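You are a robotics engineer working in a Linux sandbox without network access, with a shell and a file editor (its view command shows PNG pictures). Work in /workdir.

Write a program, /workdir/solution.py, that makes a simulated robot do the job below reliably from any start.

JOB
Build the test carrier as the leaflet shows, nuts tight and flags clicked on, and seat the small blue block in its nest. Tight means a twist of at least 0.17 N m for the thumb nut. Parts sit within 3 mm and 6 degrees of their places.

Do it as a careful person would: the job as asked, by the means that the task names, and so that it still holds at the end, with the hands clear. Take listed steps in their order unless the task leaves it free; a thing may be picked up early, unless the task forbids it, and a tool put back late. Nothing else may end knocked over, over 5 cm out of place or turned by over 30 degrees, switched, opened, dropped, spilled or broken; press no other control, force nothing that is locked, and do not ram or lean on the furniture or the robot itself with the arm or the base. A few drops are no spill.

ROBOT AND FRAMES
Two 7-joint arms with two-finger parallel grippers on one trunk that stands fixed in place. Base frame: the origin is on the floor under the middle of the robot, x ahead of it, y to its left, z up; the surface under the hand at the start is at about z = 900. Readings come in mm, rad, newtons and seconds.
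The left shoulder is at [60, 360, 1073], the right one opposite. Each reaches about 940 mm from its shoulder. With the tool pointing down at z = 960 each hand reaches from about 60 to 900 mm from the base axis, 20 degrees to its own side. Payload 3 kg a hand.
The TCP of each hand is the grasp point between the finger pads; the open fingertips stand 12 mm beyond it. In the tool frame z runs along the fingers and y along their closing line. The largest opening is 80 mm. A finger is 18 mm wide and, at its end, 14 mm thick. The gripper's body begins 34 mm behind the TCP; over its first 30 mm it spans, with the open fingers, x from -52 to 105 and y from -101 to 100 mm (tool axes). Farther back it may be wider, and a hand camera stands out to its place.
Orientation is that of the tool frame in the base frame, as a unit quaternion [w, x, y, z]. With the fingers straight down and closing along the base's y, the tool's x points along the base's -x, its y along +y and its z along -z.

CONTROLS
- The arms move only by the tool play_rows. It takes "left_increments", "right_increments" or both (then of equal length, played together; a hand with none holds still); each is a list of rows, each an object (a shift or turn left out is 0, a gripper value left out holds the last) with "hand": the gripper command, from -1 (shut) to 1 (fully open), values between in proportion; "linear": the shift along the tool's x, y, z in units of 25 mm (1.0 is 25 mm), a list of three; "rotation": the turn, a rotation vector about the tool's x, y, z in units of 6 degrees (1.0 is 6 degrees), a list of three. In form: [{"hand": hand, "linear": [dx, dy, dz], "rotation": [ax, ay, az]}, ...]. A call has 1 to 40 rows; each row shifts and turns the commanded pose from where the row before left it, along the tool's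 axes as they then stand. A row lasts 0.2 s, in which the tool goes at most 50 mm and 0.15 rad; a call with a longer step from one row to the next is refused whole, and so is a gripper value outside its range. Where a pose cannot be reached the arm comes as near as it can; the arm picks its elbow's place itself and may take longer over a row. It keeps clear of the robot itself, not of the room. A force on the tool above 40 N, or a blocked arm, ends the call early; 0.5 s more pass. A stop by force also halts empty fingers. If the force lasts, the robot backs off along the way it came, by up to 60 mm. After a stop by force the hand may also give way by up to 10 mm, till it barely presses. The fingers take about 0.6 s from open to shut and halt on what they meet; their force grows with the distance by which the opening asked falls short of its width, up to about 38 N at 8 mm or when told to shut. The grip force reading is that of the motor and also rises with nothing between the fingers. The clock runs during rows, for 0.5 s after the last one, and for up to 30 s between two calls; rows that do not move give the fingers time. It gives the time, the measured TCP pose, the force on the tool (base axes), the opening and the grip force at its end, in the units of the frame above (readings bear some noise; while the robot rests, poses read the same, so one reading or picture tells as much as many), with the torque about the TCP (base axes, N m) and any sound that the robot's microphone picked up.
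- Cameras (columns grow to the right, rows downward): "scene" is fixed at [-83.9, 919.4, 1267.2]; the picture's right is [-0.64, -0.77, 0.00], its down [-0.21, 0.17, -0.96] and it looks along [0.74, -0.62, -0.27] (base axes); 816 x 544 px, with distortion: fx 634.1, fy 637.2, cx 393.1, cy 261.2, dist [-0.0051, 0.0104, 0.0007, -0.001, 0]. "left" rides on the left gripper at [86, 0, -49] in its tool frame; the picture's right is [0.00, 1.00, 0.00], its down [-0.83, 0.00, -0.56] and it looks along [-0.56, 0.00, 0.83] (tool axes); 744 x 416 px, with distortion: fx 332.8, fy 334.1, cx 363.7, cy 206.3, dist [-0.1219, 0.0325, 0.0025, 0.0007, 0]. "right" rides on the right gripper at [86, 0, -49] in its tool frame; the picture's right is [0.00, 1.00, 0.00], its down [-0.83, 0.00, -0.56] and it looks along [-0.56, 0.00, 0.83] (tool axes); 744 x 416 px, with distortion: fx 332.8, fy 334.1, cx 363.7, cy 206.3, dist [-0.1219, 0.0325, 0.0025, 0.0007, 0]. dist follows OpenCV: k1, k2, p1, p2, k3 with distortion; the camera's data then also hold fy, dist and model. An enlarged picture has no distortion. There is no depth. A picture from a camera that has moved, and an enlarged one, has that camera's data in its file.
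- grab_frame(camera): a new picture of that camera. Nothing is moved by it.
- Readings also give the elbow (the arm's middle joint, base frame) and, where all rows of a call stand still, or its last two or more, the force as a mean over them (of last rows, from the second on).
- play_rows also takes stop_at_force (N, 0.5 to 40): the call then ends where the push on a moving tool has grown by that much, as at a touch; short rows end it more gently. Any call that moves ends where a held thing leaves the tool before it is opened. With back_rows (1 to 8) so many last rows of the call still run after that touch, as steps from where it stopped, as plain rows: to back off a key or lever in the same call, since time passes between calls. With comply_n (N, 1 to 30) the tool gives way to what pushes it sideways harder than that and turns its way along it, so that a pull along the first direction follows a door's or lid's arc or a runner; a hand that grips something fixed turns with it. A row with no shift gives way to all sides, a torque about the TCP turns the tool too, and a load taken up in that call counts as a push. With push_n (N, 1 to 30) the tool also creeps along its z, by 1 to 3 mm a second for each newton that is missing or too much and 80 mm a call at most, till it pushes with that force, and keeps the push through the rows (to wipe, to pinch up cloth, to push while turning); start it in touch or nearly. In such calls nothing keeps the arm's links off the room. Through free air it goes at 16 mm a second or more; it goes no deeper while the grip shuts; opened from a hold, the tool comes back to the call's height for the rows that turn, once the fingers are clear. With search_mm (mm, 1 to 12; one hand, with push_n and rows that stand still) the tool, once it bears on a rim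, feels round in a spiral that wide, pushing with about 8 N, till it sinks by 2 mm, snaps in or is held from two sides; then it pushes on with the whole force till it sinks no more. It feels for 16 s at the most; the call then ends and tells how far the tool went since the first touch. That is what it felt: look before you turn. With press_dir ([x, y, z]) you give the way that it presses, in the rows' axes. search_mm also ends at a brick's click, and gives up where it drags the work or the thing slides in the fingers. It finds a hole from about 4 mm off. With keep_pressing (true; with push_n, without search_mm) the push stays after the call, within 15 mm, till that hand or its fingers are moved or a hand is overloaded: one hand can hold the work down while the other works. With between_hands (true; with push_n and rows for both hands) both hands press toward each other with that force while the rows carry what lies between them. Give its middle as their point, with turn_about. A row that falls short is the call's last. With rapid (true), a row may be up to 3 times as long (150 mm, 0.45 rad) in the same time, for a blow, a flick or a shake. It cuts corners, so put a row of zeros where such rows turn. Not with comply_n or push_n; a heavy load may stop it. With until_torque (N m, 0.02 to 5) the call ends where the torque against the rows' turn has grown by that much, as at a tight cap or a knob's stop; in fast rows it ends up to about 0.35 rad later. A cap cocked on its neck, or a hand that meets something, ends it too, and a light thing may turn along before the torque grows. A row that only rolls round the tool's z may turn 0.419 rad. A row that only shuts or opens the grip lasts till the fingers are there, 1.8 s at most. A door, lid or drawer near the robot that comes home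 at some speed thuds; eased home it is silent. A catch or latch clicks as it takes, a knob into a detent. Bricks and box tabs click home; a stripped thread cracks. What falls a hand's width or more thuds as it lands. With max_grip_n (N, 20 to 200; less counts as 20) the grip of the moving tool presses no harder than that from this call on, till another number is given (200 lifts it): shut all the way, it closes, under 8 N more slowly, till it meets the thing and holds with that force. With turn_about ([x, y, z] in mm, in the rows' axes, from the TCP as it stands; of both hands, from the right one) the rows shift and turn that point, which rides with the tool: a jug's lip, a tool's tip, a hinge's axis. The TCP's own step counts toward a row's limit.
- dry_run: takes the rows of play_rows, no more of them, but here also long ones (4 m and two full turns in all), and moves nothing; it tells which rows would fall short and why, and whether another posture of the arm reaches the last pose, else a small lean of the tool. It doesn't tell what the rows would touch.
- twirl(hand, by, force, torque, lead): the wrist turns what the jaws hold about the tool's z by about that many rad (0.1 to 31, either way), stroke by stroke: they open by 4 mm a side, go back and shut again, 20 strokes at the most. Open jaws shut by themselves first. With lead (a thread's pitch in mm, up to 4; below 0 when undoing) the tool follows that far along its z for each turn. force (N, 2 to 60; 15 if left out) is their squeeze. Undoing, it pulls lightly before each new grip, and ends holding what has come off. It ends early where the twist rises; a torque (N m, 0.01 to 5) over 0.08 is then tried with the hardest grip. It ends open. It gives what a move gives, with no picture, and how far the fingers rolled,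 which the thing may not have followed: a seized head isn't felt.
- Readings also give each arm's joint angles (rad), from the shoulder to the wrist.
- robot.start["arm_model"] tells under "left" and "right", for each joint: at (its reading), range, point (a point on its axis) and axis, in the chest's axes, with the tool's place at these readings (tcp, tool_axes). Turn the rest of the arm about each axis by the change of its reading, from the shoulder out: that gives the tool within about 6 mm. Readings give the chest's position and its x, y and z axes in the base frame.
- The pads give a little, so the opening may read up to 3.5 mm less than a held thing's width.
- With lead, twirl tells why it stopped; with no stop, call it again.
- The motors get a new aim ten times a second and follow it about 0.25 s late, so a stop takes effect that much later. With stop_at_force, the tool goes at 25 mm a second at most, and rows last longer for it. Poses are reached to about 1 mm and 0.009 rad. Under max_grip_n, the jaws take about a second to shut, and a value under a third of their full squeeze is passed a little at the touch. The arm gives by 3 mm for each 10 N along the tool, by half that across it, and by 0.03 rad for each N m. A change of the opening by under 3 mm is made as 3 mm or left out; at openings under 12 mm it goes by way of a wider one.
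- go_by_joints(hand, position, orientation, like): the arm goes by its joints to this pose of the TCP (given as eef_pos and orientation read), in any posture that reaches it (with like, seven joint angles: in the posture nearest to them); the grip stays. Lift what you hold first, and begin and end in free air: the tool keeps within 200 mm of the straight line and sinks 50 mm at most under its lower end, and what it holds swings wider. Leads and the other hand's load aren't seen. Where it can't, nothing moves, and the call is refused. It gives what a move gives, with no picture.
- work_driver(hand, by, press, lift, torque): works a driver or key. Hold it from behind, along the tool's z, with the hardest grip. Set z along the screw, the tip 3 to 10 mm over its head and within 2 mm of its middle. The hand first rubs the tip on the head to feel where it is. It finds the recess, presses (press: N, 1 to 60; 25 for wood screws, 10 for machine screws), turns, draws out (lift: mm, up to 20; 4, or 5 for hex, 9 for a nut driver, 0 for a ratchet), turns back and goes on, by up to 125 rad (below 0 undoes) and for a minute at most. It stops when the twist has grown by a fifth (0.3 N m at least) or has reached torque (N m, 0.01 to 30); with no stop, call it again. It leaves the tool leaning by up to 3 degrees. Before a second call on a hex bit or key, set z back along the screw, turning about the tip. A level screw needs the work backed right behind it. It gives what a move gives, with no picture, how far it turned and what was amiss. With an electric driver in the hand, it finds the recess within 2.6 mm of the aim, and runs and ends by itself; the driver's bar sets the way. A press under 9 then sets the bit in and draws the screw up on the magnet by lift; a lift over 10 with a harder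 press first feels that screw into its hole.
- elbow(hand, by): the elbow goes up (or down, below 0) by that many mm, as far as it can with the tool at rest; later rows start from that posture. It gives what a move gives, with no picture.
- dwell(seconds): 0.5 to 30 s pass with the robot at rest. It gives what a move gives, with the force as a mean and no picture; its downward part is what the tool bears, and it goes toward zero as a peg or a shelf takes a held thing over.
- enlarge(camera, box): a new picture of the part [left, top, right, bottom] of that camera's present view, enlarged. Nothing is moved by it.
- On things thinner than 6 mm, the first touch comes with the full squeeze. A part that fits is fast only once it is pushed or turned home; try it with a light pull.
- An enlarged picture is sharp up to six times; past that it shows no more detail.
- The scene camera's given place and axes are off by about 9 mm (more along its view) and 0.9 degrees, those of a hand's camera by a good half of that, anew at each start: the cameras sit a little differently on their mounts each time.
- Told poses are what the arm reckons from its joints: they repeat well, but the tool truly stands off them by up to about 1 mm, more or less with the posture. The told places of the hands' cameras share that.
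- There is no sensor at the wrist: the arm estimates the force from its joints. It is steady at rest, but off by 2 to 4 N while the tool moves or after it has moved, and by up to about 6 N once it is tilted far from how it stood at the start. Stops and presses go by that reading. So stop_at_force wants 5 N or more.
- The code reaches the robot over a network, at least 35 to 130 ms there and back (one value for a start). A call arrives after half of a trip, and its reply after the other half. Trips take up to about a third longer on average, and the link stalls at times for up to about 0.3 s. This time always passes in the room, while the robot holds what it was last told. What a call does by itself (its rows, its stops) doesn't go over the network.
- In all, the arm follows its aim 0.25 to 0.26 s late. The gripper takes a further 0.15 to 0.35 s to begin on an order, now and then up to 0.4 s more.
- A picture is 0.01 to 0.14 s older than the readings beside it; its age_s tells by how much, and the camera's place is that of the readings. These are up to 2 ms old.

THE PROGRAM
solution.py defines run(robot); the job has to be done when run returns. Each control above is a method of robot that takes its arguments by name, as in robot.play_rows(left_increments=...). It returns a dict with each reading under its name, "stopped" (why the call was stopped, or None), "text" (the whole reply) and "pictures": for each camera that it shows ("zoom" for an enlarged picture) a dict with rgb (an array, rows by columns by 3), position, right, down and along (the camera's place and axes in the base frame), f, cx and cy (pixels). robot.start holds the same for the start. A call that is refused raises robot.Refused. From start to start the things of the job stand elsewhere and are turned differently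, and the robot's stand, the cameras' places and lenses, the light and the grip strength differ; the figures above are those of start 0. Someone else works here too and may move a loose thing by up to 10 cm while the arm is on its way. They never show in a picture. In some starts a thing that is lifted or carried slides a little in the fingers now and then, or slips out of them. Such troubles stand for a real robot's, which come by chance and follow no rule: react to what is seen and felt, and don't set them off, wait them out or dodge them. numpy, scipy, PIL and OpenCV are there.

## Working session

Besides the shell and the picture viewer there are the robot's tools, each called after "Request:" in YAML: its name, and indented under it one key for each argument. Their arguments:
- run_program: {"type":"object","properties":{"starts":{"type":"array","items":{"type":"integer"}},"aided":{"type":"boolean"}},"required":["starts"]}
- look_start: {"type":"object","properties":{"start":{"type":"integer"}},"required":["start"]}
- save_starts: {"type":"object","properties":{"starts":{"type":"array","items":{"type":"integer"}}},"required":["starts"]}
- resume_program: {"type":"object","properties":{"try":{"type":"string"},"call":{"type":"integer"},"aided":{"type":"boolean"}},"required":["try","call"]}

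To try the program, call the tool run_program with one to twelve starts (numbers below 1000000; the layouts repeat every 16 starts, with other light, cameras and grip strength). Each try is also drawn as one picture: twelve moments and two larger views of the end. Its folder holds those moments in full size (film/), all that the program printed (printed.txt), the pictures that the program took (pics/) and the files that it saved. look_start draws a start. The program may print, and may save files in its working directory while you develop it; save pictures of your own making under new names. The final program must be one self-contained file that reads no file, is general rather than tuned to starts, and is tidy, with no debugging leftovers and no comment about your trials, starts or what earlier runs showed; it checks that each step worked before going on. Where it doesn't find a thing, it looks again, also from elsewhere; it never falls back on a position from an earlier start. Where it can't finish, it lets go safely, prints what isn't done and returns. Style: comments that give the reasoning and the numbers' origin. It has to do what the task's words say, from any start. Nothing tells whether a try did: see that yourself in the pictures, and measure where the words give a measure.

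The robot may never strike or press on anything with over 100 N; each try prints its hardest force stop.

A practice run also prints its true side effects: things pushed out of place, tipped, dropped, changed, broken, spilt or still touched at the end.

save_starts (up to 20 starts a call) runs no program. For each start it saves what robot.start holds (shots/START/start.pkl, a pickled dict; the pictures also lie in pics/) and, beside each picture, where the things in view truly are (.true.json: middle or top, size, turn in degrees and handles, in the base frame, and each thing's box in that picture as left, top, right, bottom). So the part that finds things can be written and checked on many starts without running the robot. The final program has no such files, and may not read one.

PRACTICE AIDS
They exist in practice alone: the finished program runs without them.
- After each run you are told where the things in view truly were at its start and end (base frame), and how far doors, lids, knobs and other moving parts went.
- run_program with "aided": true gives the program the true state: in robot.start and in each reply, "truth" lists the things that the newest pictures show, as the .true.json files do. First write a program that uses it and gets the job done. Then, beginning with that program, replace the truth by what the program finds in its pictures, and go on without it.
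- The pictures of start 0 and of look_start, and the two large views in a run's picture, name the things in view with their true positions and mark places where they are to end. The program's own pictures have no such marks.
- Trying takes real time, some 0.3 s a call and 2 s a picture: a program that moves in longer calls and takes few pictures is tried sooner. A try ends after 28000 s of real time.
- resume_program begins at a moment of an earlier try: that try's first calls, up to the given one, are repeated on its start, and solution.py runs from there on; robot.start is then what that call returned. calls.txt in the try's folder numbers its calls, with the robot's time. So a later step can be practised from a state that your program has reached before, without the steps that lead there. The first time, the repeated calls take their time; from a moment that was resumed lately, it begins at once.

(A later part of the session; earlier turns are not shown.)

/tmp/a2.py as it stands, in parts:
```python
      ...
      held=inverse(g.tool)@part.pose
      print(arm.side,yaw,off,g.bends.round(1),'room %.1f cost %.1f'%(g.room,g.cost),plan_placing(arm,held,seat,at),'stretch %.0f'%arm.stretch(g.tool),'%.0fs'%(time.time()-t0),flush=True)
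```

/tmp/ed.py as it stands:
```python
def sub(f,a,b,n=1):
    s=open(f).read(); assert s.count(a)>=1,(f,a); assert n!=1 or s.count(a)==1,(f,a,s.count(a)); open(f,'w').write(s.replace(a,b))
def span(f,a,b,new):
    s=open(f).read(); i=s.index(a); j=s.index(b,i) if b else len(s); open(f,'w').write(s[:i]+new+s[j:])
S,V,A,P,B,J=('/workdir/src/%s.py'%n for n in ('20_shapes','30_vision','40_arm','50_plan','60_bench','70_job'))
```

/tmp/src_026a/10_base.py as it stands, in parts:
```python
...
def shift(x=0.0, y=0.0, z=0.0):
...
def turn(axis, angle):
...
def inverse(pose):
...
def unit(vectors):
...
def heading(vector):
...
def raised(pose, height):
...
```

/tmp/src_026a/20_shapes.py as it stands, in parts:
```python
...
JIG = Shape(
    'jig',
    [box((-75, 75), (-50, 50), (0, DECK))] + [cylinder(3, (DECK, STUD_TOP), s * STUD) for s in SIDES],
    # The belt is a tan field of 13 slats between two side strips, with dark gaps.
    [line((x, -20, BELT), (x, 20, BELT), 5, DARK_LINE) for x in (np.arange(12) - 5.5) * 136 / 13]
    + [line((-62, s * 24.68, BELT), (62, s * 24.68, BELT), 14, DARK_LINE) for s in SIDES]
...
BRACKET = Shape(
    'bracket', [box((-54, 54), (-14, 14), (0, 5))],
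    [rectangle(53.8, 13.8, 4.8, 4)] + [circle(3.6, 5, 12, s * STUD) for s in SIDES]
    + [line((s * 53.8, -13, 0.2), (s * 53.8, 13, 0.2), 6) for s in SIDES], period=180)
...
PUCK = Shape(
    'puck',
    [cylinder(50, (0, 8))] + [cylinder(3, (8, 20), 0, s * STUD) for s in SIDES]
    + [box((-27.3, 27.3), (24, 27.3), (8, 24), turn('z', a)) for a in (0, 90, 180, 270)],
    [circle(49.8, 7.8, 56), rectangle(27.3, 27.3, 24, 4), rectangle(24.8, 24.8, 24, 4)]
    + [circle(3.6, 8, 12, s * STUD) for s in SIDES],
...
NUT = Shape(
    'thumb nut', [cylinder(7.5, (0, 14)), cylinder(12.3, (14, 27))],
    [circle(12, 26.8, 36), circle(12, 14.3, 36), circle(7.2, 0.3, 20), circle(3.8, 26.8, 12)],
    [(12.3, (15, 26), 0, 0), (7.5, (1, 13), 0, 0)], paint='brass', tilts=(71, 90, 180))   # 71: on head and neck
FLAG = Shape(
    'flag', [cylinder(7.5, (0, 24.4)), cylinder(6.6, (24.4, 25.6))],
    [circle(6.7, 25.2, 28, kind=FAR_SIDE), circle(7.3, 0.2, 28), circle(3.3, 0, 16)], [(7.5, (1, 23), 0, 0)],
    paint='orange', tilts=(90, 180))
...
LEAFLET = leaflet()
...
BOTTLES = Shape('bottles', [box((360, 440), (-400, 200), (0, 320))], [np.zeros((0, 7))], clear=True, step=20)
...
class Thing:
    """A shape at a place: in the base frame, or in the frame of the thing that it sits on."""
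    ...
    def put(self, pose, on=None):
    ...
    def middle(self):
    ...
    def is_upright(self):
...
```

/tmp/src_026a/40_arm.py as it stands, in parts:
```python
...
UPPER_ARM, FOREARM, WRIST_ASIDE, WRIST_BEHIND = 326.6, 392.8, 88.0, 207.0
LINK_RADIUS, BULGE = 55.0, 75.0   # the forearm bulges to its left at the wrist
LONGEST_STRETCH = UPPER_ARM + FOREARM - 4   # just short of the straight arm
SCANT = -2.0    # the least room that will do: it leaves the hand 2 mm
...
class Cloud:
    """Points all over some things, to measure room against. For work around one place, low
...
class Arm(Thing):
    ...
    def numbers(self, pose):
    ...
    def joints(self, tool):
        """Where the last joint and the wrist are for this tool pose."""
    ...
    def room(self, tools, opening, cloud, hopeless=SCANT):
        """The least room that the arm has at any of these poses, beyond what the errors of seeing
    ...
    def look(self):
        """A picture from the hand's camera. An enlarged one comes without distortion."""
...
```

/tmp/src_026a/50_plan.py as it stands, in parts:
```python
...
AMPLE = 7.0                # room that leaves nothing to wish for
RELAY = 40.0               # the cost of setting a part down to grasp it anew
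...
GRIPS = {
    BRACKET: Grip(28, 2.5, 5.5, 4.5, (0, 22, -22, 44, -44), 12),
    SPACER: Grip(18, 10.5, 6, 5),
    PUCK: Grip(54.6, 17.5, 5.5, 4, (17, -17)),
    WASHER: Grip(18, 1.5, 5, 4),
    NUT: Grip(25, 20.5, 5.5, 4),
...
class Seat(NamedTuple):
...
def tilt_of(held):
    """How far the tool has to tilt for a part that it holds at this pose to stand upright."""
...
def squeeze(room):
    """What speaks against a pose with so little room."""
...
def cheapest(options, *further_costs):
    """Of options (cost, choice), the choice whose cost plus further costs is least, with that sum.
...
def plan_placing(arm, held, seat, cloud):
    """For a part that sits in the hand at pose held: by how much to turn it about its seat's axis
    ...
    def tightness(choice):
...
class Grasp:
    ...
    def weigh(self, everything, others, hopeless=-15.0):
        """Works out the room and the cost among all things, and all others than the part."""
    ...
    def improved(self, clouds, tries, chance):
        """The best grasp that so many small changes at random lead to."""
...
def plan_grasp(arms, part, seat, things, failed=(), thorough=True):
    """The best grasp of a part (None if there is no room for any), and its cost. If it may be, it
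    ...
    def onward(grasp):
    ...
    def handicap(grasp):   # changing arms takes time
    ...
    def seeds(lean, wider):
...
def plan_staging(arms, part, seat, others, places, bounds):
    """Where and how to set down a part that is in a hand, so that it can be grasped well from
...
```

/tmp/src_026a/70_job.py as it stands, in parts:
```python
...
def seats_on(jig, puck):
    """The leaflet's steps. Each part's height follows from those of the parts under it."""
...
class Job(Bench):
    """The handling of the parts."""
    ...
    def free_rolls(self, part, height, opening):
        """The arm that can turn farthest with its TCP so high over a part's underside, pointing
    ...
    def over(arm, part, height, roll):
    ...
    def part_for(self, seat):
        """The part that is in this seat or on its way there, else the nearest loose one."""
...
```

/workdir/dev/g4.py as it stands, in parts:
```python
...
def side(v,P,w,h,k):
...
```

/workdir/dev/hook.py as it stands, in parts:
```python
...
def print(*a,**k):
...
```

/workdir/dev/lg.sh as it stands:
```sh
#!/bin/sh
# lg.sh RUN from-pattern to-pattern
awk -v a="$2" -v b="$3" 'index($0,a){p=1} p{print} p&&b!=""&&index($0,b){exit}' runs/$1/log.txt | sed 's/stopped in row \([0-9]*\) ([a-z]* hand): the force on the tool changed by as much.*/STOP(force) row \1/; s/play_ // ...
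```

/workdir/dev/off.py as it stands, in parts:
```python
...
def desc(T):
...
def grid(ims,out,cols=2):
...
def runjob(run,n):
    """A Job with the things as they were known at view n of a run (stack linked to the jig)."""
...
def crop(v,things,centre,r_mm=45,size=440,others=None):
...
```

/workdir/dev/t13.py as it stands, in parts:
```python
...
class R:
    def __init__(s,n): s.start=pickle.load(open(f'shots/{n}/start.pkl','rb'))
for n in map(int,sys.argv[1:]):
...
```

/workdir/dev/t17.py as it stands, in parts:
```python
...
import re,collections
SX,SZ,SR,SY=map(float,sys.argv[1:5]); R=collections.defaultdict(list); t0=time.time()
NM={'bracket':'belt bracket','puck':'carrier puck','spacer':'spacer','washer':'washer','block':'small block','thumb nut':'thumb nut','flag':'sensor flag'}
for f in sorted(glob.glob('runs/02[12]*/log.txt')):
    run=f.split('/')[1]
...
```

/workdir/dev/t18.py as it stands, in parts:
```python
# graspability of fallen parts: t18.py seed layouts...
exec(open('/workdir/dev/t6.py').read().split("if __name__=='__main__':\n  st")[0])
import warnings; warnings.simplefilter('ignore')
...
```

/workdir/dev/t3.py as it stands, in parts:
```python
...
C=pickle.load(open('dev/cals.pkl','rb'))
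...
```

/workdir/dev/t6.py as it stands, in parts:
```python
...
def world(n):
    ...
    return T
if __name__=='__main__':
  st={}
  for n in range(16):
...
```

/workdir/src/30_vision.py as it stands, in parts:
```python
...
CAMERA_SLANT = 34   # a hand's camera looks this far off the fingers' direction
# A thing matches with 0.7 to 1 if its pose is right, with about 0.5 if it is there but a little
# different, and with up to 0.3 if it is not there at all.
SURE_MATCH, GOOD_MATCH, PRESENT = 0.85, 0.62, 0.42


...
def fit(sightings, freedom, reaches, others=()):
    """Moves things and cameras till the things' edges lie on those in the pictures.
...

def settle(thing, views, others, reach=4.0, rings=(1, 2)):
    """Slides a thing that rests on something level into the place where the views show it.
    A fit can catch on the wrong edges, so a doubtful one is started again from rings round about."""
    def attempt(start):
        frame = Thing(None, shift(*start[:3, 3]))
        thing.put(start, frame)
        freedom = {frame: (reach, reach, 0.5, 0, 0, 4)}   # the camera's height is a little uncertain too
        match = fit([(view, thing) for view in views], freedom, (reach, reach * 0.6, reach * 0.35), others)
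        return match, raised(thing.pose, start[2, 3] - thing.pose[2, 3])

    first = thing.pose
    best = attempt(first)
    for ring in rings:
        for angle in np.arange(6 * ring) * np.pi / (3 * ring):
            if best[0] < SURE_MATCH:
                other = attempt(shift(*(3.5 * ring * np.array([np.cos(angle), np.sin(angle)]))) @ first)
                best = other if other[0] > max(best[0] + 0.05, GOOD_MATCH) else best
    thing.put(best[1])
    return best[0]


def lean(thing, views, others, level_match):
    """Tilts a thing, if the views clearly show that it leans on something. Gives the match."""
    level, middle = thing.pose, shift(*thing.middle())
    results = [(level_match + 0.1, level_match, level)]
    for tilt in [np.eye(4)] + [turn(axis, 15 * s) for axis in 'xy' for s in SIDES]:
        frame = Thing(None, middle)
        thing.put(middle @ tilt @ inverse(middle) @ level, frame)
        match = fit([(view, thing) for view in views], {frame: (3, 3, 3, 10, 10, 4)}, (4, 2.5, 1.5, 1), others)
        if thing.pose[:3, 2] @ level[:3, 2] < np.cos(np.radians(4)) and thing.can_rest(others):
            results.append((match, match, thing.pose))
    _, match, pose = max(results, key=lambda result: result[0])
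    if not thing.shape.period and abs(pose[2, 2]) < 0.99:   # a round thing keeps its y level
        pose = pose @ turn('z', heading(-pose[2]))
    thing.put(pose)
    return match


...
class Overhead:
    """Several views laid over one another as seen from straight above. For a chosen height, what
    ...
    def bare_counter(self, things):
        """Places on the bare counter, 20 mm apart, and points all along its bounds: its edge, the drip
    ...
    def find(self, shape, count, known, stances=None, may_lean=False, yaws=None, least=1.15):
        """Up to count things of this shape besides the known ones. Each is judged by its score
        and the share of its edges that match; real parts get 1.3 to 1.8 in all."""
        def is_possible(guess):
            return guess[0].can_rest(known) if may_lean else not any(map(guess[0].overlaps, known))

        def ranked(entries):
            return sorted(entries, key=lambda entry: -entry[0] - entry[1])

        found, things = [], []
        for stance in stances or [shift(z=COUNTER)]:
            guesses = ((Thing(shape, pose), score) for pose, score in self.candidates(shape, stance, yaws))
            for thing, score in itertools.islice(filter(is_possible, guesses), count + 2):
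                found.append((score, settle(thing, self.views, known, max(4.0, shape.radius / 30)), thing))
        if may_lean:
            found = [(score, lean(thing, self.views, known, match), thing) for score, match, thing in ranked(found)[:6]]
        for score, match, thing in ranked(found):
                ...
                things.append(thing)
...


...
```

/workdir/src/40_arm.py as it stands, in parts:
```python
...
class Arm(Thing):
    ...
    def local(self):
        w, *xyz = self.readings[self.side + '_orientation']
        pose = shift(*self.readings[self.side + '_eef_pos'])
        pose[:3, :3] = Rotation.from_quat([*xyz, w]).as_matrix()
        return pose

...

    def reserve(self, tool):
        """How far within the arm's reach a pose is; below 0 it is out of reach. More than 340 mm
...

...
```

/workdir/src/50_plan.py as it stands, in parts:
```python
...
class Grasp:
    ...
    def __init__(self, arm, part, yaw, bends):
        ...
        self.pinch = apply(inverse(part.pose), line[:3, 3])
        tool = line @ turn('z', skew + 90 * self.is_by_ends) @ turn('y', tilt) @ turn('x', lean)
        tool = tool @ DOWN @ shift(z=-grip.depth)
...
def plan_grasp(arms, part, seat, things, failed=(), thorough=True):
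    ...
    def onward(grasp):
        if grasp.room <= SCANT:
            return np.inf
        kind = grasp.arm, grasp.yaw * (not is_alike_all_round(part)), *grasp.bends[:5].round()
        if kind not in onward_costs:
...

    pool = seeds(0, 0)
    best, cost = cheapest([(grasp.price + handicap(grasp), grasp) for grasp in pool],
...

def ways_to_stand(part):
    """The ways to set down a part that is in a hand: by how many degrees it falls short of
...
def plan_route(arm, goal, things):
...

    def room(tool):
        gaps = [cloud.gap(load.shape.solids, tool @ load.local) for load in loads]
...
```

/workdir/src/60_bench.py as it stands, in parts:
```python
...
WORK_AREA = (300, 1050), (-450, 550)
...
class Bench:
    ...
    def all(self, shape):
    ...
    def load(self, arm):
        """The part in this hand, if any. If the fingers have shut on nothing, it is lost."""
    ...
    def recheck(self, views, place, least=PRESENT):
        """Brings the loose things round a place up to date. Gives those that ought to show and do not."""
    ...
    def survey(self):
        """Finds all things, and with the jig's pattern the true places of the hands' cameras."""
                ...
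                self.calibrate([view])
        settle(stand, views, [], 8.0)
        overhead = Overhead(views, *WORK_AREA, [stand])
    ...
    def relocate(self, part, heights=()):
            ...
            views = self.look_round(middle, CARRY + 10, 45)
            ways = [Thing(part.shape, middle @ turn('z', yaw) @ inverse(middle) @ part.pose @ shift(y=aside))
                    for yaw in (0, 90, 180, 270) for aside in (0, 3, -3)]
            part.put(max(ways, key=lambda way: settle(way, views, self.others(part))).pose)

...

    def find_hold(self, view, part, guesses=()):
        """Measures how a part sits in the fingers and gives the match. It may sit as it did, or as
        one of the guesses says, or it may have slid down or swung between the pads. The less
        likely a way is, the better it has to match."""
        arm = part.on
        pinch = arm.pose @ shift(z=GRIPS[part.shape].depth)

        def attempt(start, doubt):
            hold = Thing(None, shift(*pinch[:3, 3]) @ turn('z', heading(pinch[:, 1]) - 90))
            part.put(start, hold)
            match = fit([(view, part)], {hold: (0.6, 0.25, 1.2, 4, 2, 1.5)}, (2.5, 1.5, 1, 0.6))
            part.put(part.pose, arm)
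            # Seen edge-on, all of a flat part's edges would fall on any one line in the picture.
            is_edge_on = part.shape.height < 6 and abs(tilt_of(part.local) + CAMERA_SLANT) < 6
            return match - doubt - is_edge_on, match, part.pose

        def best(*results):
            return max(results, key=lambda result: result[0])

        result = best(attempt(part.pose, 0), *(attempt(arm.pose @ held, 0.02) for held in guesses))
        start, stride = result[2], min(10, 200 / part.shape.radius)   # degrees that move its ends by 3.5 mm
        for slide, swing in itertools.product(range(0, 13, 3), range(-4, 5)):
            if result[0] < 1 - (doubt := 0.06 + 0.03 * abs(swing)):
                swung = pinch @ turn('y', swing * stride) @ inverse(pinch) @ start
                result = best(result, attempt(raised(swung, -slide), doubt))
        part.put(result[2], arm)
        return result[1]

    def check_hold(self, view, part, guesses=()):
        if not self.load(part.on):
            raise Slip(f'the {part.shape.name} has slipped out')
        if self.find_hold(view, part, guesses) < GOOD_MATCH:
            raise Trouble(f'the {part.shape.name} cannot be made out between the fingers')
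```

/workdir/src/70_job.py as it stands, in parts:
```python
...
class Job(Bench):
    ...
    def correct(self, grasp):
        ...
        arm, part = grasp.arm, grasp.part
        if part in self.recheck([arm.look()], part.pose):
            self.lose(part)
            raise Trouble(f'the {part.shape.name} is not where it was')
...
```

```bash
cd /workdir; export OMP_NUM_THREADS=1 OPENBLAS_NUM_THREADS=1; sed -i "s/runs\/02\[12\]\*/runs\/'+sys.argv[1]+'/; s/^SX,SZ,SR,SY=map(float,sys.argv\[1:5\]); //" dev/t17.py; cp -r src /tmp/src_027pre; (python dev/t17.py '02[36]*' > /tmp/t17_old.txt 2>&1 &) ; sleep 3; python - <<'E'
exec(open('/tmp/ed.py').read())
sub(V,'''# A thing matches with 0.7 to 1 if its pose is right, with about 0.5 if it is there but a little
# different, and with up to 0.3 if it is not there at all.
SURE_MATCH, GOOD_MATCH, PRESENT = 0.85, 0.62, 0.42
''','''# A thing matches with 0.8 to 1 if its pose is right and it shows well, with about 0.5 if it is
# there but a little different, and with up to 0.3 if it is not there at all.
SURE_MATCH, GOOD_MATCH, PRESENT = 0.78, 0.62, 0.42
''')
span(V,'def settle(','def lean(','''def settle(thing, views, others, reach=4.0, rings=2):
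    """Slides a thing that rests on something level into the place where the views show it. From
    over 2 mm off a fit may catch on the wrong edges, so it starts anew from rings round about."""
    def attempt(start):
        frame = Thing(None, shift(*start[:3, 3]))
        thing.put(start, frame)
        freedom = {frame: (reach, reach, 0.5, 0, 0, 4)}   # the camera's height is a little uncertain too
        match = fit([(view, thing) for view in views], freedom, (reach, reach * 0.6, reach * 0.35), others)
        return match, raised(thing.pose, start[2, 3] - thing.pose[2, 3])

    first = thing.pose
    match, pose = attempt(first)
    for ring in range(1, rings + 1):
        if match < SURE_MATCH:
            steps = [turn('z', angle)[:2, 0] * 3.5 * ring for angle in range(0, 360, 60 // ring)]
            best = max((attempt(shift(*step) @ first) for step in steps), key=lambda result: result[0])
            match, pose = best if best[0] >= SURE_MATCH else (match, pose)
    thing.put(pose)
    return match


''')
sub(V,"settle(thing, self.views, known, max(4.0, shape.radius / 30)), thing))","settle(thing, self.views, known, max(4.0, shape.radius / 30), 0), thing))")
sub(B,"settle(stand, views, [], 8.0)","settle(stand, views, [], 8.0, 0)")
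sub(B,'''            ways = [Thing(part.shape, middle @ turn('z', yaw) @ inverse(middle) @ part.pose @ shift(y=aside))
                    for yaw in (0, 90, 180, 270) for aside in (0, 3, -3)]
''','''            ways = [Thing(part.shape, middle @ turn('z', yaw) @ inverse(middle) @ part.pose) for yaw in (0, 90, 180, 270)]
''')
span(B,'    def find_hold(','    def check_hold(','''    def find_hold(self, view, part, guesses=()):
        """Measures how a part sits in the fingers and gives the match. It may sit as it did, or as
        one of the guesses says, or it may have slid down, swung between the pads or been taken off
        its middle. The less likely a way is, the better it has to match."""
        arm, is_flat = part.on, part.shape.height < 6   # the pads keep only a tall part from leaning
        pinch = arm.pose @ shift(z=GRIPS[part.shape].depth)
        level = shift(*pinch[:3, 3]) @ turn('z', heading(pinch[:, 1]) - 90)

        def attempt(start, doubt):
            hold = Thing(None, level)
            part.put(start, hold)
            match = fit([(view, part)], {hold: (0.6, 0.25, 1.2, 4 if is_flat else 1.5, 2, 1.5)}, (2.5, 1.5, 1, 0.6))
            part.put(part.pose, arm)
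            # Seen edge-on, all of a flat part's edges would fall on any one line in the picture.
            is_edge_on = is_flat and abs(tilt_of(part.local) + CAMERA_SLANT) < 6
            return match - doubt - is_edge_on, match, part.pose

        def best(*results):
            return max(results, key=lambda result: result[0])

        result = best(attempt(part.pose, 0), *(attempt(arm.pose @ held, 0.02) for held in guesses))
        start, stride = result[2], min(10, 200 / part.shape.radius)   # degrees that move its ends by 3.5 mm
        changes = [(0.06 + 0.03 * abs(swing), raised(pinch @ turn('y', swing * stride) @ inverse(pinch), -slide))
                   for slide, swing in itertools.product(range(0, 13, 3), range(-4, 5))]
        changes += [(0.14, shift(*(along * level[:3, 0]))) for along in (3, -3, 6, -6)]
        for doubt, change in changes:
            if result[0] < 1 - doubt:
                result = best(result, attempt(change @ start, doubt))
        part.put(result[2], arm)
        return result[1]

''')
sub(J,'''        if part in self.recheck([arm.look()], part.pose):
''','''        if part in self.recheck([arm.look()], part.pose, GOOD_MATCH if part.is_upright() else PRESENT):
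''')
E
python dev/t17.py '02[36]*' > /tmp/t17_new.txt 2>&1; sleep 5; cat /tmp/t17_old.txt; echo; cat /tmp/t17_new.txt
```

```text
023_start25 13 bracket 0.92 [-0.4 -0.9 -2.6] dt 3 (true 1) dy -0.5
023_start51 60 thumb nut 0.96 [-0.3  3.6 -0.5] dt 0 (true 73) dy -0.0
023_start51 61 thumb nut 0.98 [-0.6  1.6  2.8] dt 0 (true 1) dy -0.0
023_start67 49 flag 0.94 [ 0.1 -1.  -4.9] dt -0 (true 90) dy -0.0
023_start67 61 flag 0.82 [ 0.2 -0.5 -4.3] dt -20 (true 90) dy -0.0
023_start73 56 spacer 0.94 [-0.1 -0.7 -8.9] dt -4 (true 90) dy 0.0
023_start73 62 spacer 0.94 [  0.2  -0.6 -12. ] dt -5 (true 90) dy 0.0
023_start73 68 spacer 1.00 [ -0.1  -0.4 -11.5] dt -4 (true 90) dy -0.0
023_start73 74 spacer 1.00 [-0.2 -0.  -9.3] dt -4 (true 90) dy 0.0
023_start73 80 spacer 0.94 [  0.   -0.4 -12.1] dt -5 (true 90) dy 0.0
023_start73 107 flag 0.96 [-3.5 -0.6 -0.7] dt 2 (true 89) dy 0.0
026_start70 12 bracket 0.38 [-1.9 -4.9 -7.5] dt 8 (true 1) dy -7.5
026_start74 28 thumb nut 0.91 [-2.7  0.5  0.2] dt -1 (true 72) dy -0.0
026_start75 31 thumb nut 0.85 [-2.5 -1.6 -0.2] dt 0 (true 72) dy -0.0
026_start82 25 spacer 0.70 [ 1.1  0.5 -3.5] dt 29 (true 0) dy -0.0
026_start82 26 spacer 0.71 [ 3.5 -1.2 -1.7] dt -16 (true 21) dy -0.0
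026_start82 27 spacer 0.62 [ 3.1 -2.1 -2. ] dt -22 (true 25) dy -0.0
026_start84 47 washer 0.86 [-0.2 -6.1 -4.2] dt 2 (true 1) dy 0.0
026_start84 48 washer 0.92 [ 0.2 -5.4 -4.6] dt -1 (true 3) dy -0.0
bracket 67 mean [0.95 0.68 0.86 0.73 0.38] max [1.   5.27 7.54 7.78 7.5 ]
spacer 72 mean [0.95 0.87 1.15 1.94 0.  ] max [ 1.    3.78 12.15 29.41  0.  ]
puck 67 mean [0.86 0.62 0.52 0.47 0.29] max [0.95 1.84 1.29 1.28 1.05]
washer 65 mean [0.97 0.89 0.5  0.53 0.  ] max [1.   6.07 4.62 1.77 0.  ]
thumb nut 68 mean [0.94 0.87 0.45 0.4  0.  ] max [1.   3.63 2.81 3.33 0.  ]
flag 73 mean [0.98 0.71 0.63 0.91 0.  ] max [ 1.    3.54  4.85 20.35  0.  ]
block 50 mean [0.97 0.72 0.4  0.38 0.26] max [1.   1.76 1.2  1.25 0.62]
33.557082176208496

023_start25 13 bracket 0.92 [-0.4 -0.9 -2.6] dt 3 (true 1) dy -0.5
023_start51 60 thumb nut 0.96 [-0.3  3.6 -0.5] dt 0 (true 73) dy 0.0
023_start51 61 thumb nut 0.96 [-0.7  1.5  2.7] dt -0 (true 1) dy -0.0
023_start67 49 flag 0.94 [ 0.1 -1.  -4.9] dt -0 (true 90) dy 0.0
023_start73 56 spacer 0.94 [ -0.4  -0.3 -12.1] dt -4 (true 90) dy 0.0
023_start73 62 spacer 0.97 [ 0.3 -1.1 -6. ] dt -5 (true 90) dy -0.0
023_start73 68 spacer 0.97 [ -0.2  -0.4 -11.4] dt -3 (true 90) dy 0.0
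023_start73 74 spacer 1.00 [-0.   0.  -9.3] dt -4 (true 90) dy -0.0
023_start73 80 spacer 0.94 [ -0.   -0.4 -12.1] dt -5 (true 90) dy -0.0
023_start73 107 flag 0.96 [-3.5 -0.6 -0.7] dt 2 (true 89) dy -0.0
026_start70 12 bracket 0.38 [-1.9 -4.9 -7.5] dt 8 (true 1) dy -7.5
026_start74 28 thumb nut 0.86 [-2.8  0.4  0.4] dt -1 (true 72) dy -0.0
026_start75 31 thumb nut 0.89 [-2.6 -1.7 -0.2] dt 0 (true 72) dy 0.0
026_start82 26 spacer 0.73 [ 2.7 -1.  -8.1] dt -17 (true 21) dy 0.0
026_start82 27 spacer 0.74 [ 1.9 -1.5 -2.4] dt -15 (true 25) dy 0.0
026_start84 48 washer 0.92 [ 0.2 -5.4 -4.6] dt -1 (true 3) dy -0.0
bracket 67 mean [0.95 0.68 0.86 0.73 0.38] max [1.   5.27 7.54 7.78 7.5 ]
spacer 72 mean [0.95 0.83 1.16 1.47 0.  ] max [ 1.    2.9  12.08 17.27  0.  ]
puck 67 mean [0.86 0.62 0.52 0.46 0.29] max [0.94 1.89 1.29 1.14 1.05]
washer 65 mean [0.97 0.8  0.44 0.52 0.  ] max [1.   5.42 4.62 1.58 0.  ]
thumb nut 68 mean [0.94 0.87 0.45 0.45 0.  ] max [1.   3.64 2.73 5.54 0.  ]
flag 73 mean [0.98 0.71 0.59 0.62 0.  ] max [1.   3.53 4.92 2.49 0.  ]
block 50 mean [0.97 0.72 0.41 0.45 0.26] max [1.   1.76 1.31 4.76 0.61]
33.5290048122406
```

```bash
cd /workdir; export OMP_NUM_THREADS=1; W=220 dev/lg.sh 026_start70 "> pick" "> inspect" | sed 's/ J \[.*//' | head -40; cat > /tmp/a1.py <<'E'
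exec(open('/workdir/dev/off.py').read())
ims=[]
for run,n in (('026_start70',12),('026_start70',13),('025_start102',12)):
    job,v=runjob(run,n); p,=v.held; m=job.find_hold(v,p); print(m,desc(p.pose)); c=p.middle()
    ims.append(crop(v,[p],c,70,500,v.things))
grid(ims,'/tmp/a.png',3)
E
python /tmp/a1.py
```

```text
> pick bracket [103 real, 18 cpu]
> choose_grasp bracket [103 real, 18 cpu]
 grasp left yaw 0 bends [44. 2.8 34.2 -11.2 0. -7.8 0. ] room 0.6 cost 58.3
 #26 t66 l n21 hand35 [522. 213.4 1007.9 -115.4 34.3 -11.2] F [0.7, -0.8, 0.7] w 35.4
 #27 look 10 left
 recheck v10 jig 0.7; leaflet 0.3; bracket 0.3; bracket rest 0.0; ERR [-0.3 0. 0.5] yaw -0.5 tt 0 
 #28 t67 l n3 hand35 [522. 213.3 1007.9 -115.4 34.3 -11.2] F [0.7, -0.9, 0.7] w 35.4
 #29 t71 l n15 stop10 [522.5 213.7 936. -115.4 34.3 -11.3] F [-0.6, -1.1, 0.5] w 35.4
 #30 look 11 left
 fit v11 0.99 bracket [567.8 214.2 912.2 179.6 -0. 0. ] ERR [-0.2 0.2 -0.3] yaw -0.4 tt 0;
 #31 t72 l n3 [521.5 213. 937.1 -115.4 34.3 -11.2] F [-0.7, -0.7, 0.1] w 35.4
 #32 t74 l n4 stop10 [521.1 213.2 921.2 -115.4 34.3 -11.2] F [0.5, 0.7, 1.1] w 35.4
 #33 t75 l n1 hand0 [521. 213.2 921.4 -114.8 34. -10.9] F [0.1, 0.5, 1.9] w 27.9
 #34 t79 l n19 stop15 [521.2 212.9 1008.3 -114.8 33.9 -11. ] F [0.1, -0.8, -1.1] w 27.9
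 #35 look 12 left
 hold v12 1.00 moved [0.83 -0.2 2.58 5.27 -0.49 -4.88] [569.6 222.1 999. -170.6 0.3 -1.4] ERR [-0.4 0.1 -0.5] yaw 0.4 tt 1
> place bracket [161 real, 25 cpu]
 #36 t82 l n13 [580.7 29.1 1010.1 -33.7 34. -9. ] F [-0.9, 0.6, -1.3] w 27.9
 #37 look 13 left
 fit v13 1.00 jig [593.3 76.4 900. 75. 0. -0. ] ERR [-0.7 0.4 0.5] yaw -0.0 tt 0;
 hold v13 0.98 moved [0.05 -0.01 0.15 -1.49 -0.28 -1.13] [592.9 76.9 1000.4 -105.2 -0.1 2.1] ERR [-0.2 -0. -1.1] yaw -0.2 tt 1
 #38 t84 l n6 [580.7 29.2 986.2 -35. 34.2 -11.3] F [0.9, 1.1, 0.4] w 27.9
 #39 t86 l n3 [581.9 27.9 982.6 -34.8 33.7 -11.7] F [0.3, -0.3, -0.3] w 27.9
 #40 t86 l n1 stop12 [581.8 27.8 981.1 -34.7 33.7 -11.6] F [0.3, -0.2, 0.0] w 27.9
> ease_past bracket [171 real, 25 cpu]
 #41 t92 l n24 [581.9 27.9 978.6 -34.3 33.5 -11.3] F [-0.2, 0.4, -0.6] w 27.9
 #42 t97 l n24 [581.5 27.5 976.4 -34.4 33.5 -11.5] F [-0.2, 1.8, 0.6] w 27.9
 #43 t98 l n4 [581.5 27.5 974.3 -34.4 33.5 -11.5] F [1.0, 1.3, 0.6] w 27.9
 #44 look 14 left
 hold v14 1.00 moved [0.52 -0.09 -0.14 0.52 -0.51 0.64] [593. 75.8 964.4 -104.8 -0.9 -0.8] ERR [0. -0.2 -1.1] yaw 0.2 tt 1
 #45 t100 l n3 stop12 [581.9 27.6 963.4 -33.8 34.2 -10.7] F [-1.2, 2.1, 1.7] w 27.9
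> ease_past bracket [189 real, 25 cpu]
 #46 t105 l n24 [581.6 27.4 960.3 -33.8 34.3 -10.4] F [0.7, 3.2, 0.8] w 27.9
 #47 t110 l n24 [581.7 27.6 958.5 -34. 34.1 -10.5] F [0.6, 3.9, -1.2] w 27.9
 #48 t112 l n4 [581.9 27.6 956.9 -34. 34.2 -10.6] F [-1.9, 4.9, 0.4] w 27.9
 #49 look 15 left
 hold v15 0.93 moved [-0.08 0.03 -0.22 -0.6 -0.07 -0.29] [593.7 75.7 947.5 -104.9 -0.4 0.6] ERR [-0.3 -0.3 -1. ] yaw 0.1 tt 0
 #50 t113 l n4 stop10 [581.8 27.5 946.6 -34. 34.2 -10.6] F [-1.2, 5.1, 0.7] w 27.6
 #51 t114 l n1 hand37 [582.2 26.6 946.2 -33.9 34.2 -10.6] F [0.4, 1.9, 0.0] w 36.6
 #52 t116 l n6 [581.9 26.5 1009. -33.9 34.2 -10.6] F [0.1, 0.6, 1.9] w 36.6
0.3764705882352941 [ 568.01  217.46  991.99 -178.5    -1.71   -8.61]
0.9770114942528736 [ 592.9    76.94 1000.38 -105.2    -0.07    2.07]
0.41379310344827586 [ 567.68  216.51  995.46 -177.74   -0.51   -0.97]
```

View /tmp/a.png

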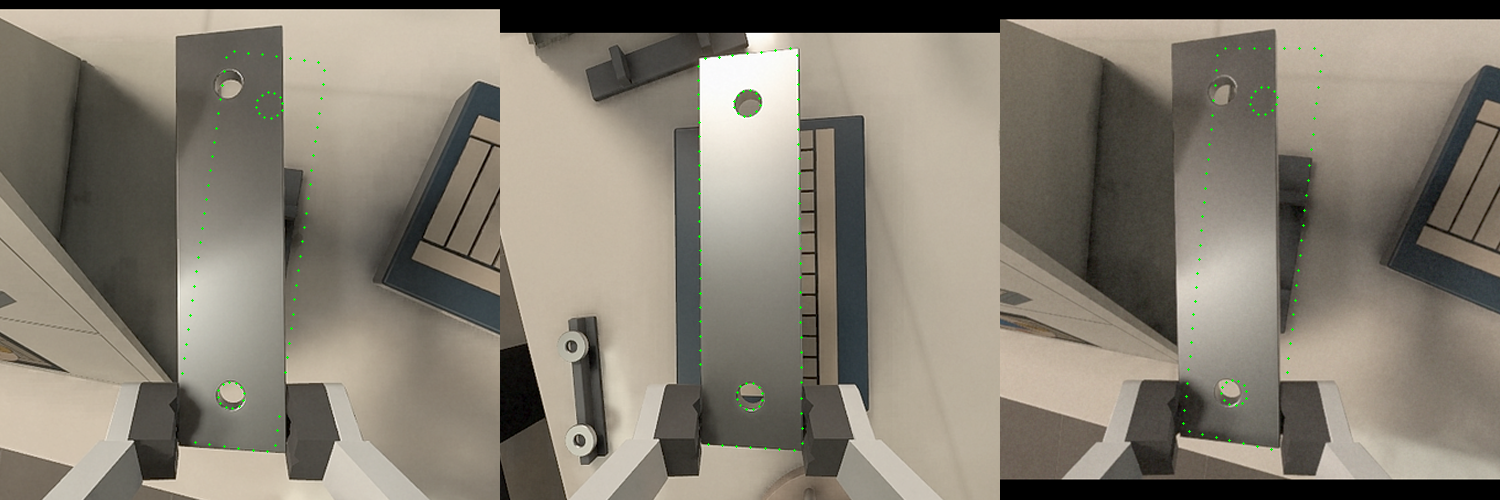

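```bash
cd /workdir; export OMP_NUM_THREADS=1 OPENBLAS_NUM_THREADS=1; python - <<'E'
exec(open('/tmp/ed.py').read())
sub(P,"turn('z', skew + 90 * self.is_by_ends) @ turn('y', tilt) @ turn('x', lean)","turn('z', skew + 90 * self.is_by_ends) @ turn('x', lean) @ turn('y', tilt)")
span(A,'    def reserve(','    def room(','''    def elbow(self, wrist):
        """Where the elbow is for this place of the wrist: as high as it can be."""
        stretch, ahead = np.linalg.norm(wrist - self.shoulder), unit(wrist - self.shoulder)
        along = (stretch ** 2 + UPPER_ARM ** 2 - FOREARM ** 2) / (2 * stretch)
        aside = np.sqrt(max(0.0, UPPER_ARM ** 2 - along ** 2))
        return self.shoulder + along * ahead + aside * unit((0, 0, 1) - ahead[2] * ahead)

    def reserve(self, tool):
        """How far within the arm's reach a pose is; below 0 it is out of reach. More than 340 mm
        over the middle, the hand would meet the other arm where that one waits. The wrist bends
        one way only: to point the hand higher than the forearm, it would have to flip over."""
        stretch, wrist = self.stretch(tool), self.joints(tool)[1]
        forearm = unit(wrist - self.elbow(wrist))
        under = unit(forearm[2] * forearm - (0, 0, 1)) * np.sign(forearm[:2] @ (wrist - self.shoulder)[:2])
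        return min(LONGEST_STRETCH - stretch, stretch - 290, tool[1, 3] * self.outward + 340,
                   self.most_roll - abs(self.numbers(tool)[3]), 2 * (np.degrees(tool[:3, 2] @ under) - 4))

    def links(self, tool):
        """The ends of the wrist's and the forearm's links for this tool pose."""
        last, wrist = self.joints(tool)
        elbow = self.elbow(wrist)
        bulge = wrist + BULGE * unit(np.cross(wrist - self.shoulder, tool[:3, 2]))
        return (last, wrist), (wrist, elbow), (bulge, (wrist + elbow) / 2)

''')
E
cat > dev/t15.py <<'E'
exec(open('/workdir/dev/t6.py').read().split("if __name__=='__main__':\n  st")[0])
class R:
    def __init__(s,n): s.start=pickle.load(open(f'shots/{n}/start.pkl','rb'))
def bend(a,tool):
    (last,wrist),(_,elbow),_=a.links(tool); f=unit(wrist-elbow); ahead=unit(wrist-a.shoulder); side=unit(np.cross((0,0,1),ahead)); n=np.cross(side,f)
    return np.degrees(np.arcsin(tool[:3,2]@n))
for n in map(int,sys.argv[1:]) if sys.argv[1:] else range(16):
    T=world(n); job=Job(R(n)); job.seen=T; arms=job.arms
    V,c=survey(n); V=V[:8]
    for h in c: c[h].local=C[n][h]
    job.counter=Overhead(V,*WORK_AREA,[T[-1]]).bare_counter([t for t in T if t.shape in GRIPS])
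    st=job.all(LEAFLET)[0]; T.append(Thing(BOTTLES,turn("z",-heading(st.pose[:,0])),st)); jig=job.all(JIG)[0]; puck=job.all(PUCK)[0]; out=[]; t0=time.time()
    for seat in seats_on(jig,puck):
        part=job.part_for(seat)
        for rep in range(2):
            g,_=plan_grasp(arms,part,seat,T)
            others=Cloud(job.others(part),seat.pose)
            if g is None: out.append(part.shape.name+':NONE'); break
            held=inverse(g.tool)@part.pose; pl,c=plan_placing(g.arm,held,seat,others)
            b=''.join(' %s%.0f'%(k,v) for k,v in zip(('o','sk','t','ln','sh','w','side'),g.bends) if abs(v)>=0.8 and not(k=='o' and part is puck) and not (k=='sk' and not part.shape.period))
            bb=min(bend(g.arm,w) for w in g.way)
            s='%s %s'%(part.shape.name.split()[-1][:3],g.arm.side[0].upper())+b+(' R%.0f'%g.room if g.room<7 else '')+(' B%.0f'%bb if bb<20 else '')+(' RELAY' if c>1.5*RELAY else (' d%.0f'%pl[1] if pl[1]>13 else '')+(' c%.0f'%c if c>12 else ''))
            if len(s)>6 and (g.cost>15 or c>12): out.append(s)
            if c<=1.5*RELAY: break
            old=part.pose; part.local,part.on=held,g.arm; t1=time.time()
            keep=g.arm.readings; g.arm.readings=dict(keep); g.arm.readings[g.arm.side+'_eef_pos']=g.way[-1][:3,3]
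            tool,short=plan_staging(arms,part,seat,job.others(part),*job.counter); g.arm.readings=keep
            part.put(tool@held); out.append('->%s %.0fs'%(desc(part.pose)[[0,1,3]].round(),time.time()-t1))
        part.put(seat.pose@shift(z=-6*(seat.shape is NUT)),seat.base)
        if seat.shape in (NUT,FLAG):
            a,f,l=job.free_rolls(part,28 if seat.shape is NUT else 37.6,33 if seat.shape is NUT else 2)
            if f-l<150: out.append('%s span %s %.0f..%.0f'%(seat.shape.name[-4:],a.side[0],f,l))
    print(n,'%.0fs'%(time.time()-t0),' | '.join(out),flush=True)
E
(python dev/t15.py 0 1 2 3 4 5 6 7 > /tmp/p1.txt 2>&1 &); python dev/t15.py 8 9 10 11 12 13 14 15 > /tmp/p2.txt 2>&1; sleep 45; cat /tmp/p1.txt /tmp/p2.txt
```

```text
0 5s blo L o13 sk-18 t57
1 26s bra L o44 t24 B18 d14 | was L R0 | was L R1 | blo R o6 t35 ln-14 sh4 R4 c19
2 12s bra R o44 t36 d14 | spa L t24 sh4
3 22s bra L o44 t24 B17 d14 | was L sh3 R-0
4 13s bra L o44 sk6 t19 sh4 w-6 R4 | puc L t-9 sh2 side-13 R7
5 17s bra R o5 sk-12 t4 ln8 side-41 d14
6 38s bra L o-44 sk7 t-23 ln14 w-8 R0 RELAY | ->[ 499.  -70. -105.] 6s | bra L R1 | spa L t12 sh4 R0 | was L R0
7 19s bra L o25 sk-7 t1 ln10 w-3 side-26 R5 d18
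8 17s 
9 16s was L R0
10 25s bra L o22 t45 d24 | spa L t24 sh4 | spa L t15 ln11 side-4 R1 | was L t-10 R6 c13 | blo L o8 t3 ln-4 sh2 R7
11 17s bra L o-37 sk-4 t12 R7 d18
12 23s puc R sk-6 ln2 R1 | was L sh3 R-0
13 13s bra R o44 t24 R6 d14
14 11s puc L t-12 sh3 | was L t24 sh3 R0
15 11s bra L o-44 t-12 d18 | spa R t31 ln-5 R0 | was L t36 sh3 R7 c13
```

```bash
cd /workdir; export OMP_NUM_THREADS=1 OPENBLAS_NUM_THREADS=1; sed -i "s/'stretch %.0f'%arm.stretch(g.tool)/'stretch %.0f'%arm.stretch(g.tool),'res',[round(arm.reserve(w)) for w in g.way[::len(g.way)-1]]/" /tmp/a2.py; python /tmp/a2.py 026_start86 10
```

```text
left 0 -44 [-44.   -0.7  -2.7  -3.2   1.8   2.8  76.5] room -13.2 cost 225.7 ((180, 24), np.float64(21.10142150713444)) stretch 499 res [29, 36] 3s
left 0 0 [ 26.1  12.   37.5 -12.8   0.   -8.    0. ] room -0.9 cost 75.5 ((180, 18), np.float64(5.310090889532809)) stretch 336 res [8, 32] 6s
left 0 44 [44.  11.  35.  -7.   0.9 -7.6  0. ] room 0.5 cost 60.3 ((180, 14), np.float64(3.7635240825487655)) stretch 315 res [5, 32] 7s
left 180 -44 [-44.    9.9 -23.8  13.2   0.   -4.7   0. ] room 0.6 cost 62.3 (None, inf) stretch 351 res [42, 63] 10s
left 180 0 [-20.    0.  -32.3   0.9   0.5   0.    0. ] room -17.1 cost 250.8 (None, inf) stretch 326 res [-2, 27] 13s
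left 180 44 [ 44.    3.5   3.5   6.3   1.1   0.  -52.2] room -11.3 cost 199.9 ((0, 18), np.float64(5.339684088626044)) stretch 507 res [87, 82] 15s
right 0 -44 [-40.9  -5.6  -2.8  -1.7   2.8  -5.4  51.5] room -12.3 cost 212.9 ((0, 14), np.float64(3.310824240436463)) stretch 709 res [6, 32] 18s
right 0 0 [  4.6 -12.  -22.5  -3.8   0.    0.   67.1] room 1.7 cost 57.9 ((0, 24), np.float64(72.8227776676805)) stretch 710 res [6, 47] 21s
right 0 44 [ 44.    6.9  31.4 -12.6   0.   -8.    0. ] room 0.6 cost 62.6 (None, inf) stretch 557 res [35, 50] 23s
right 180 -44 [-44.    8.6 -26.   13.2   0.   -6.5   0. ] room 0.6 cost 61.0 (None, inf) stretch 563 res [44, 55] 24s
right 180 0 [ 14.1 -12.   15.4   1.8   0.    0.  -67.6] room -1.5 cost 78.0 ((180, 24), np.float64(9.833277714610357)) stretch 715 res [1, 43] 27s
right 180 44 [ 44.    5.3  12.1  14.    0.    5.5 -44.5] room -1.0 cost 86.2 (None, inf) stretch 713 res [3, 17] 28s
```

```bash
cd /workdir; export OMP_NUM_THREADS=1 OPENBLAS_NUM_THREADS=1; python - <<'E'
exec(open('/tmp/ed.py').read())
sub(P,'''        if grasp.room <= SCANT:
            return np.inf
        kind =''','''        kind =''')
span(P,'''    pool = seeds(0, 0)''','def ways_to_stand','''    def tightness(grasp):
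        return squeeze(grasp.room) if grasp.weigh(*clouds).room > SCANT else np.inf

    pool = seeds(0, 0)
    best, cost = cheapest([(grasp.price + handicap(grasp), grasp) for grasp in pool], tightness, onward)
    if thorough and not (best and best.room > AMPLE - 2):
        # Where it is tight, many grasps are bent a little, and the more promising ones further.
        if not best:
            pool += [grasp.weigh(*clouds) for lean in (-10, 10) for grasp in seeds(lean, -7)]
        pool, chance = sorted(pool, key=lambda grasp: grasp.cost + handicap(grasp))[:60], np.random.default_rng(0)
        for count, tries in ((24, 20), (10, 40), (5, 80), (3, 150)):
            pool.sort(key=lambda grasp: grasp.cost + handicap(grasp) + onward(grasp))
            pool = [grasp.improved(clouds, tries, chance) for grasp in pool[:count]]
        pool = [grasp for grasp in pool + [best] if grasp and grasp.room > SCANT]
        best, cost = cheapest([(grasp.cost + handicap(grasp), grasp) for grasp in pool], onward)
    return best, cost


''')
E
cat > /tmp/a3.py <<'E'
exec(open('/workdir/dev/off.py').read())
for run in sys.argv[1:]:
    job,v=runjob(run,9); 
    if not job.all(BRACKET): job,v=runjob(run,10)
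    part,=job.all(BRACKET); seat=seats_on(job.jig,job.all(PUCK)[0])[0]; t0=time.time()
    g,c=plan_grasp(job.arms,part,seat,job.things)
    print(run,g.arm.side,g.yaw,g.bends.round(1),'room %.1f cost %.1f total %.1f'%(g.room,g.cost,c),'res',round(g.arm.reserve(g.tool)),'%.0fs'%(time.time()-t0),flush=True)
E
sed -i 's/job,v=runjob(run,9); /job,v=runjob(run,10)/; /if not job.all(BRACKET)/d' /tmp/a3.py
(python /tmp/a3.py 026_start86 026_start70 025_start102 026_start84 026_start85 026_start87 023_start53 > /tmp/p1.txt 2>&1 &); python dev/t15.py 6 4 5 7 1 10 15; cat /tmp/p1.txt
```

```text
6 23s bra L o44 sk4 t36 ln-13 w-7 R1 B5 d18 | spa L o-3 t17 sh3 side-14 R6
4 12s bra L o44 sk6 t20 sh4 w-7 R4 | puc L ln3 sh3 side-10
5 20s bra R o14 sk-8 t2 ln9 side-35 R6 d18
7 21s bra L o24 sk-4 ln11 w-3 side-23 R4 d18
1 29s bra L o44 t24 B18 d14 | was L t-1 R1 | blo R o7 t34 ln-14 sh4 R3 c18
10 26s bra L o22 t45 d24 | spa L t24 sh4 | spa L t14 ln10 side-9 R1 | blo L o8 t3 ln-4 sh2 R7
15 11s bra L o-44 t-12 d18 | spa R t20 ln-6 R1 | was L t36 sh3 R7 c13
026_start86 left 0 [ 44.    8.5  25.8 -13.3   0.   -5.9   0. ] room 0.6 cost 60.6 total 65.9 res 34 6s
026_start70 left 0 [ 44.    6.4  30.1 -13.3   0.   -7.6   0. ] room 0.5 cost 61.2 total 66.4 res 21 6s
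025_start102 left 0 [42.8  9.7 30.6 -9.1  0.  -7.5  0. ] room 0.2 cost 59.4 total 64.7 res 18 6s
Traceback (most recent call last):
  File "/tmp/a3.py", line 4, in <module>
    part,=job.all(BRACKET); seat=seats_on(job.jig,job.all(PUCK)[0])[0]; t0=time.time()
    ^^^^^
ValueError: not enough values to unpack (expected 1, got 0)
```

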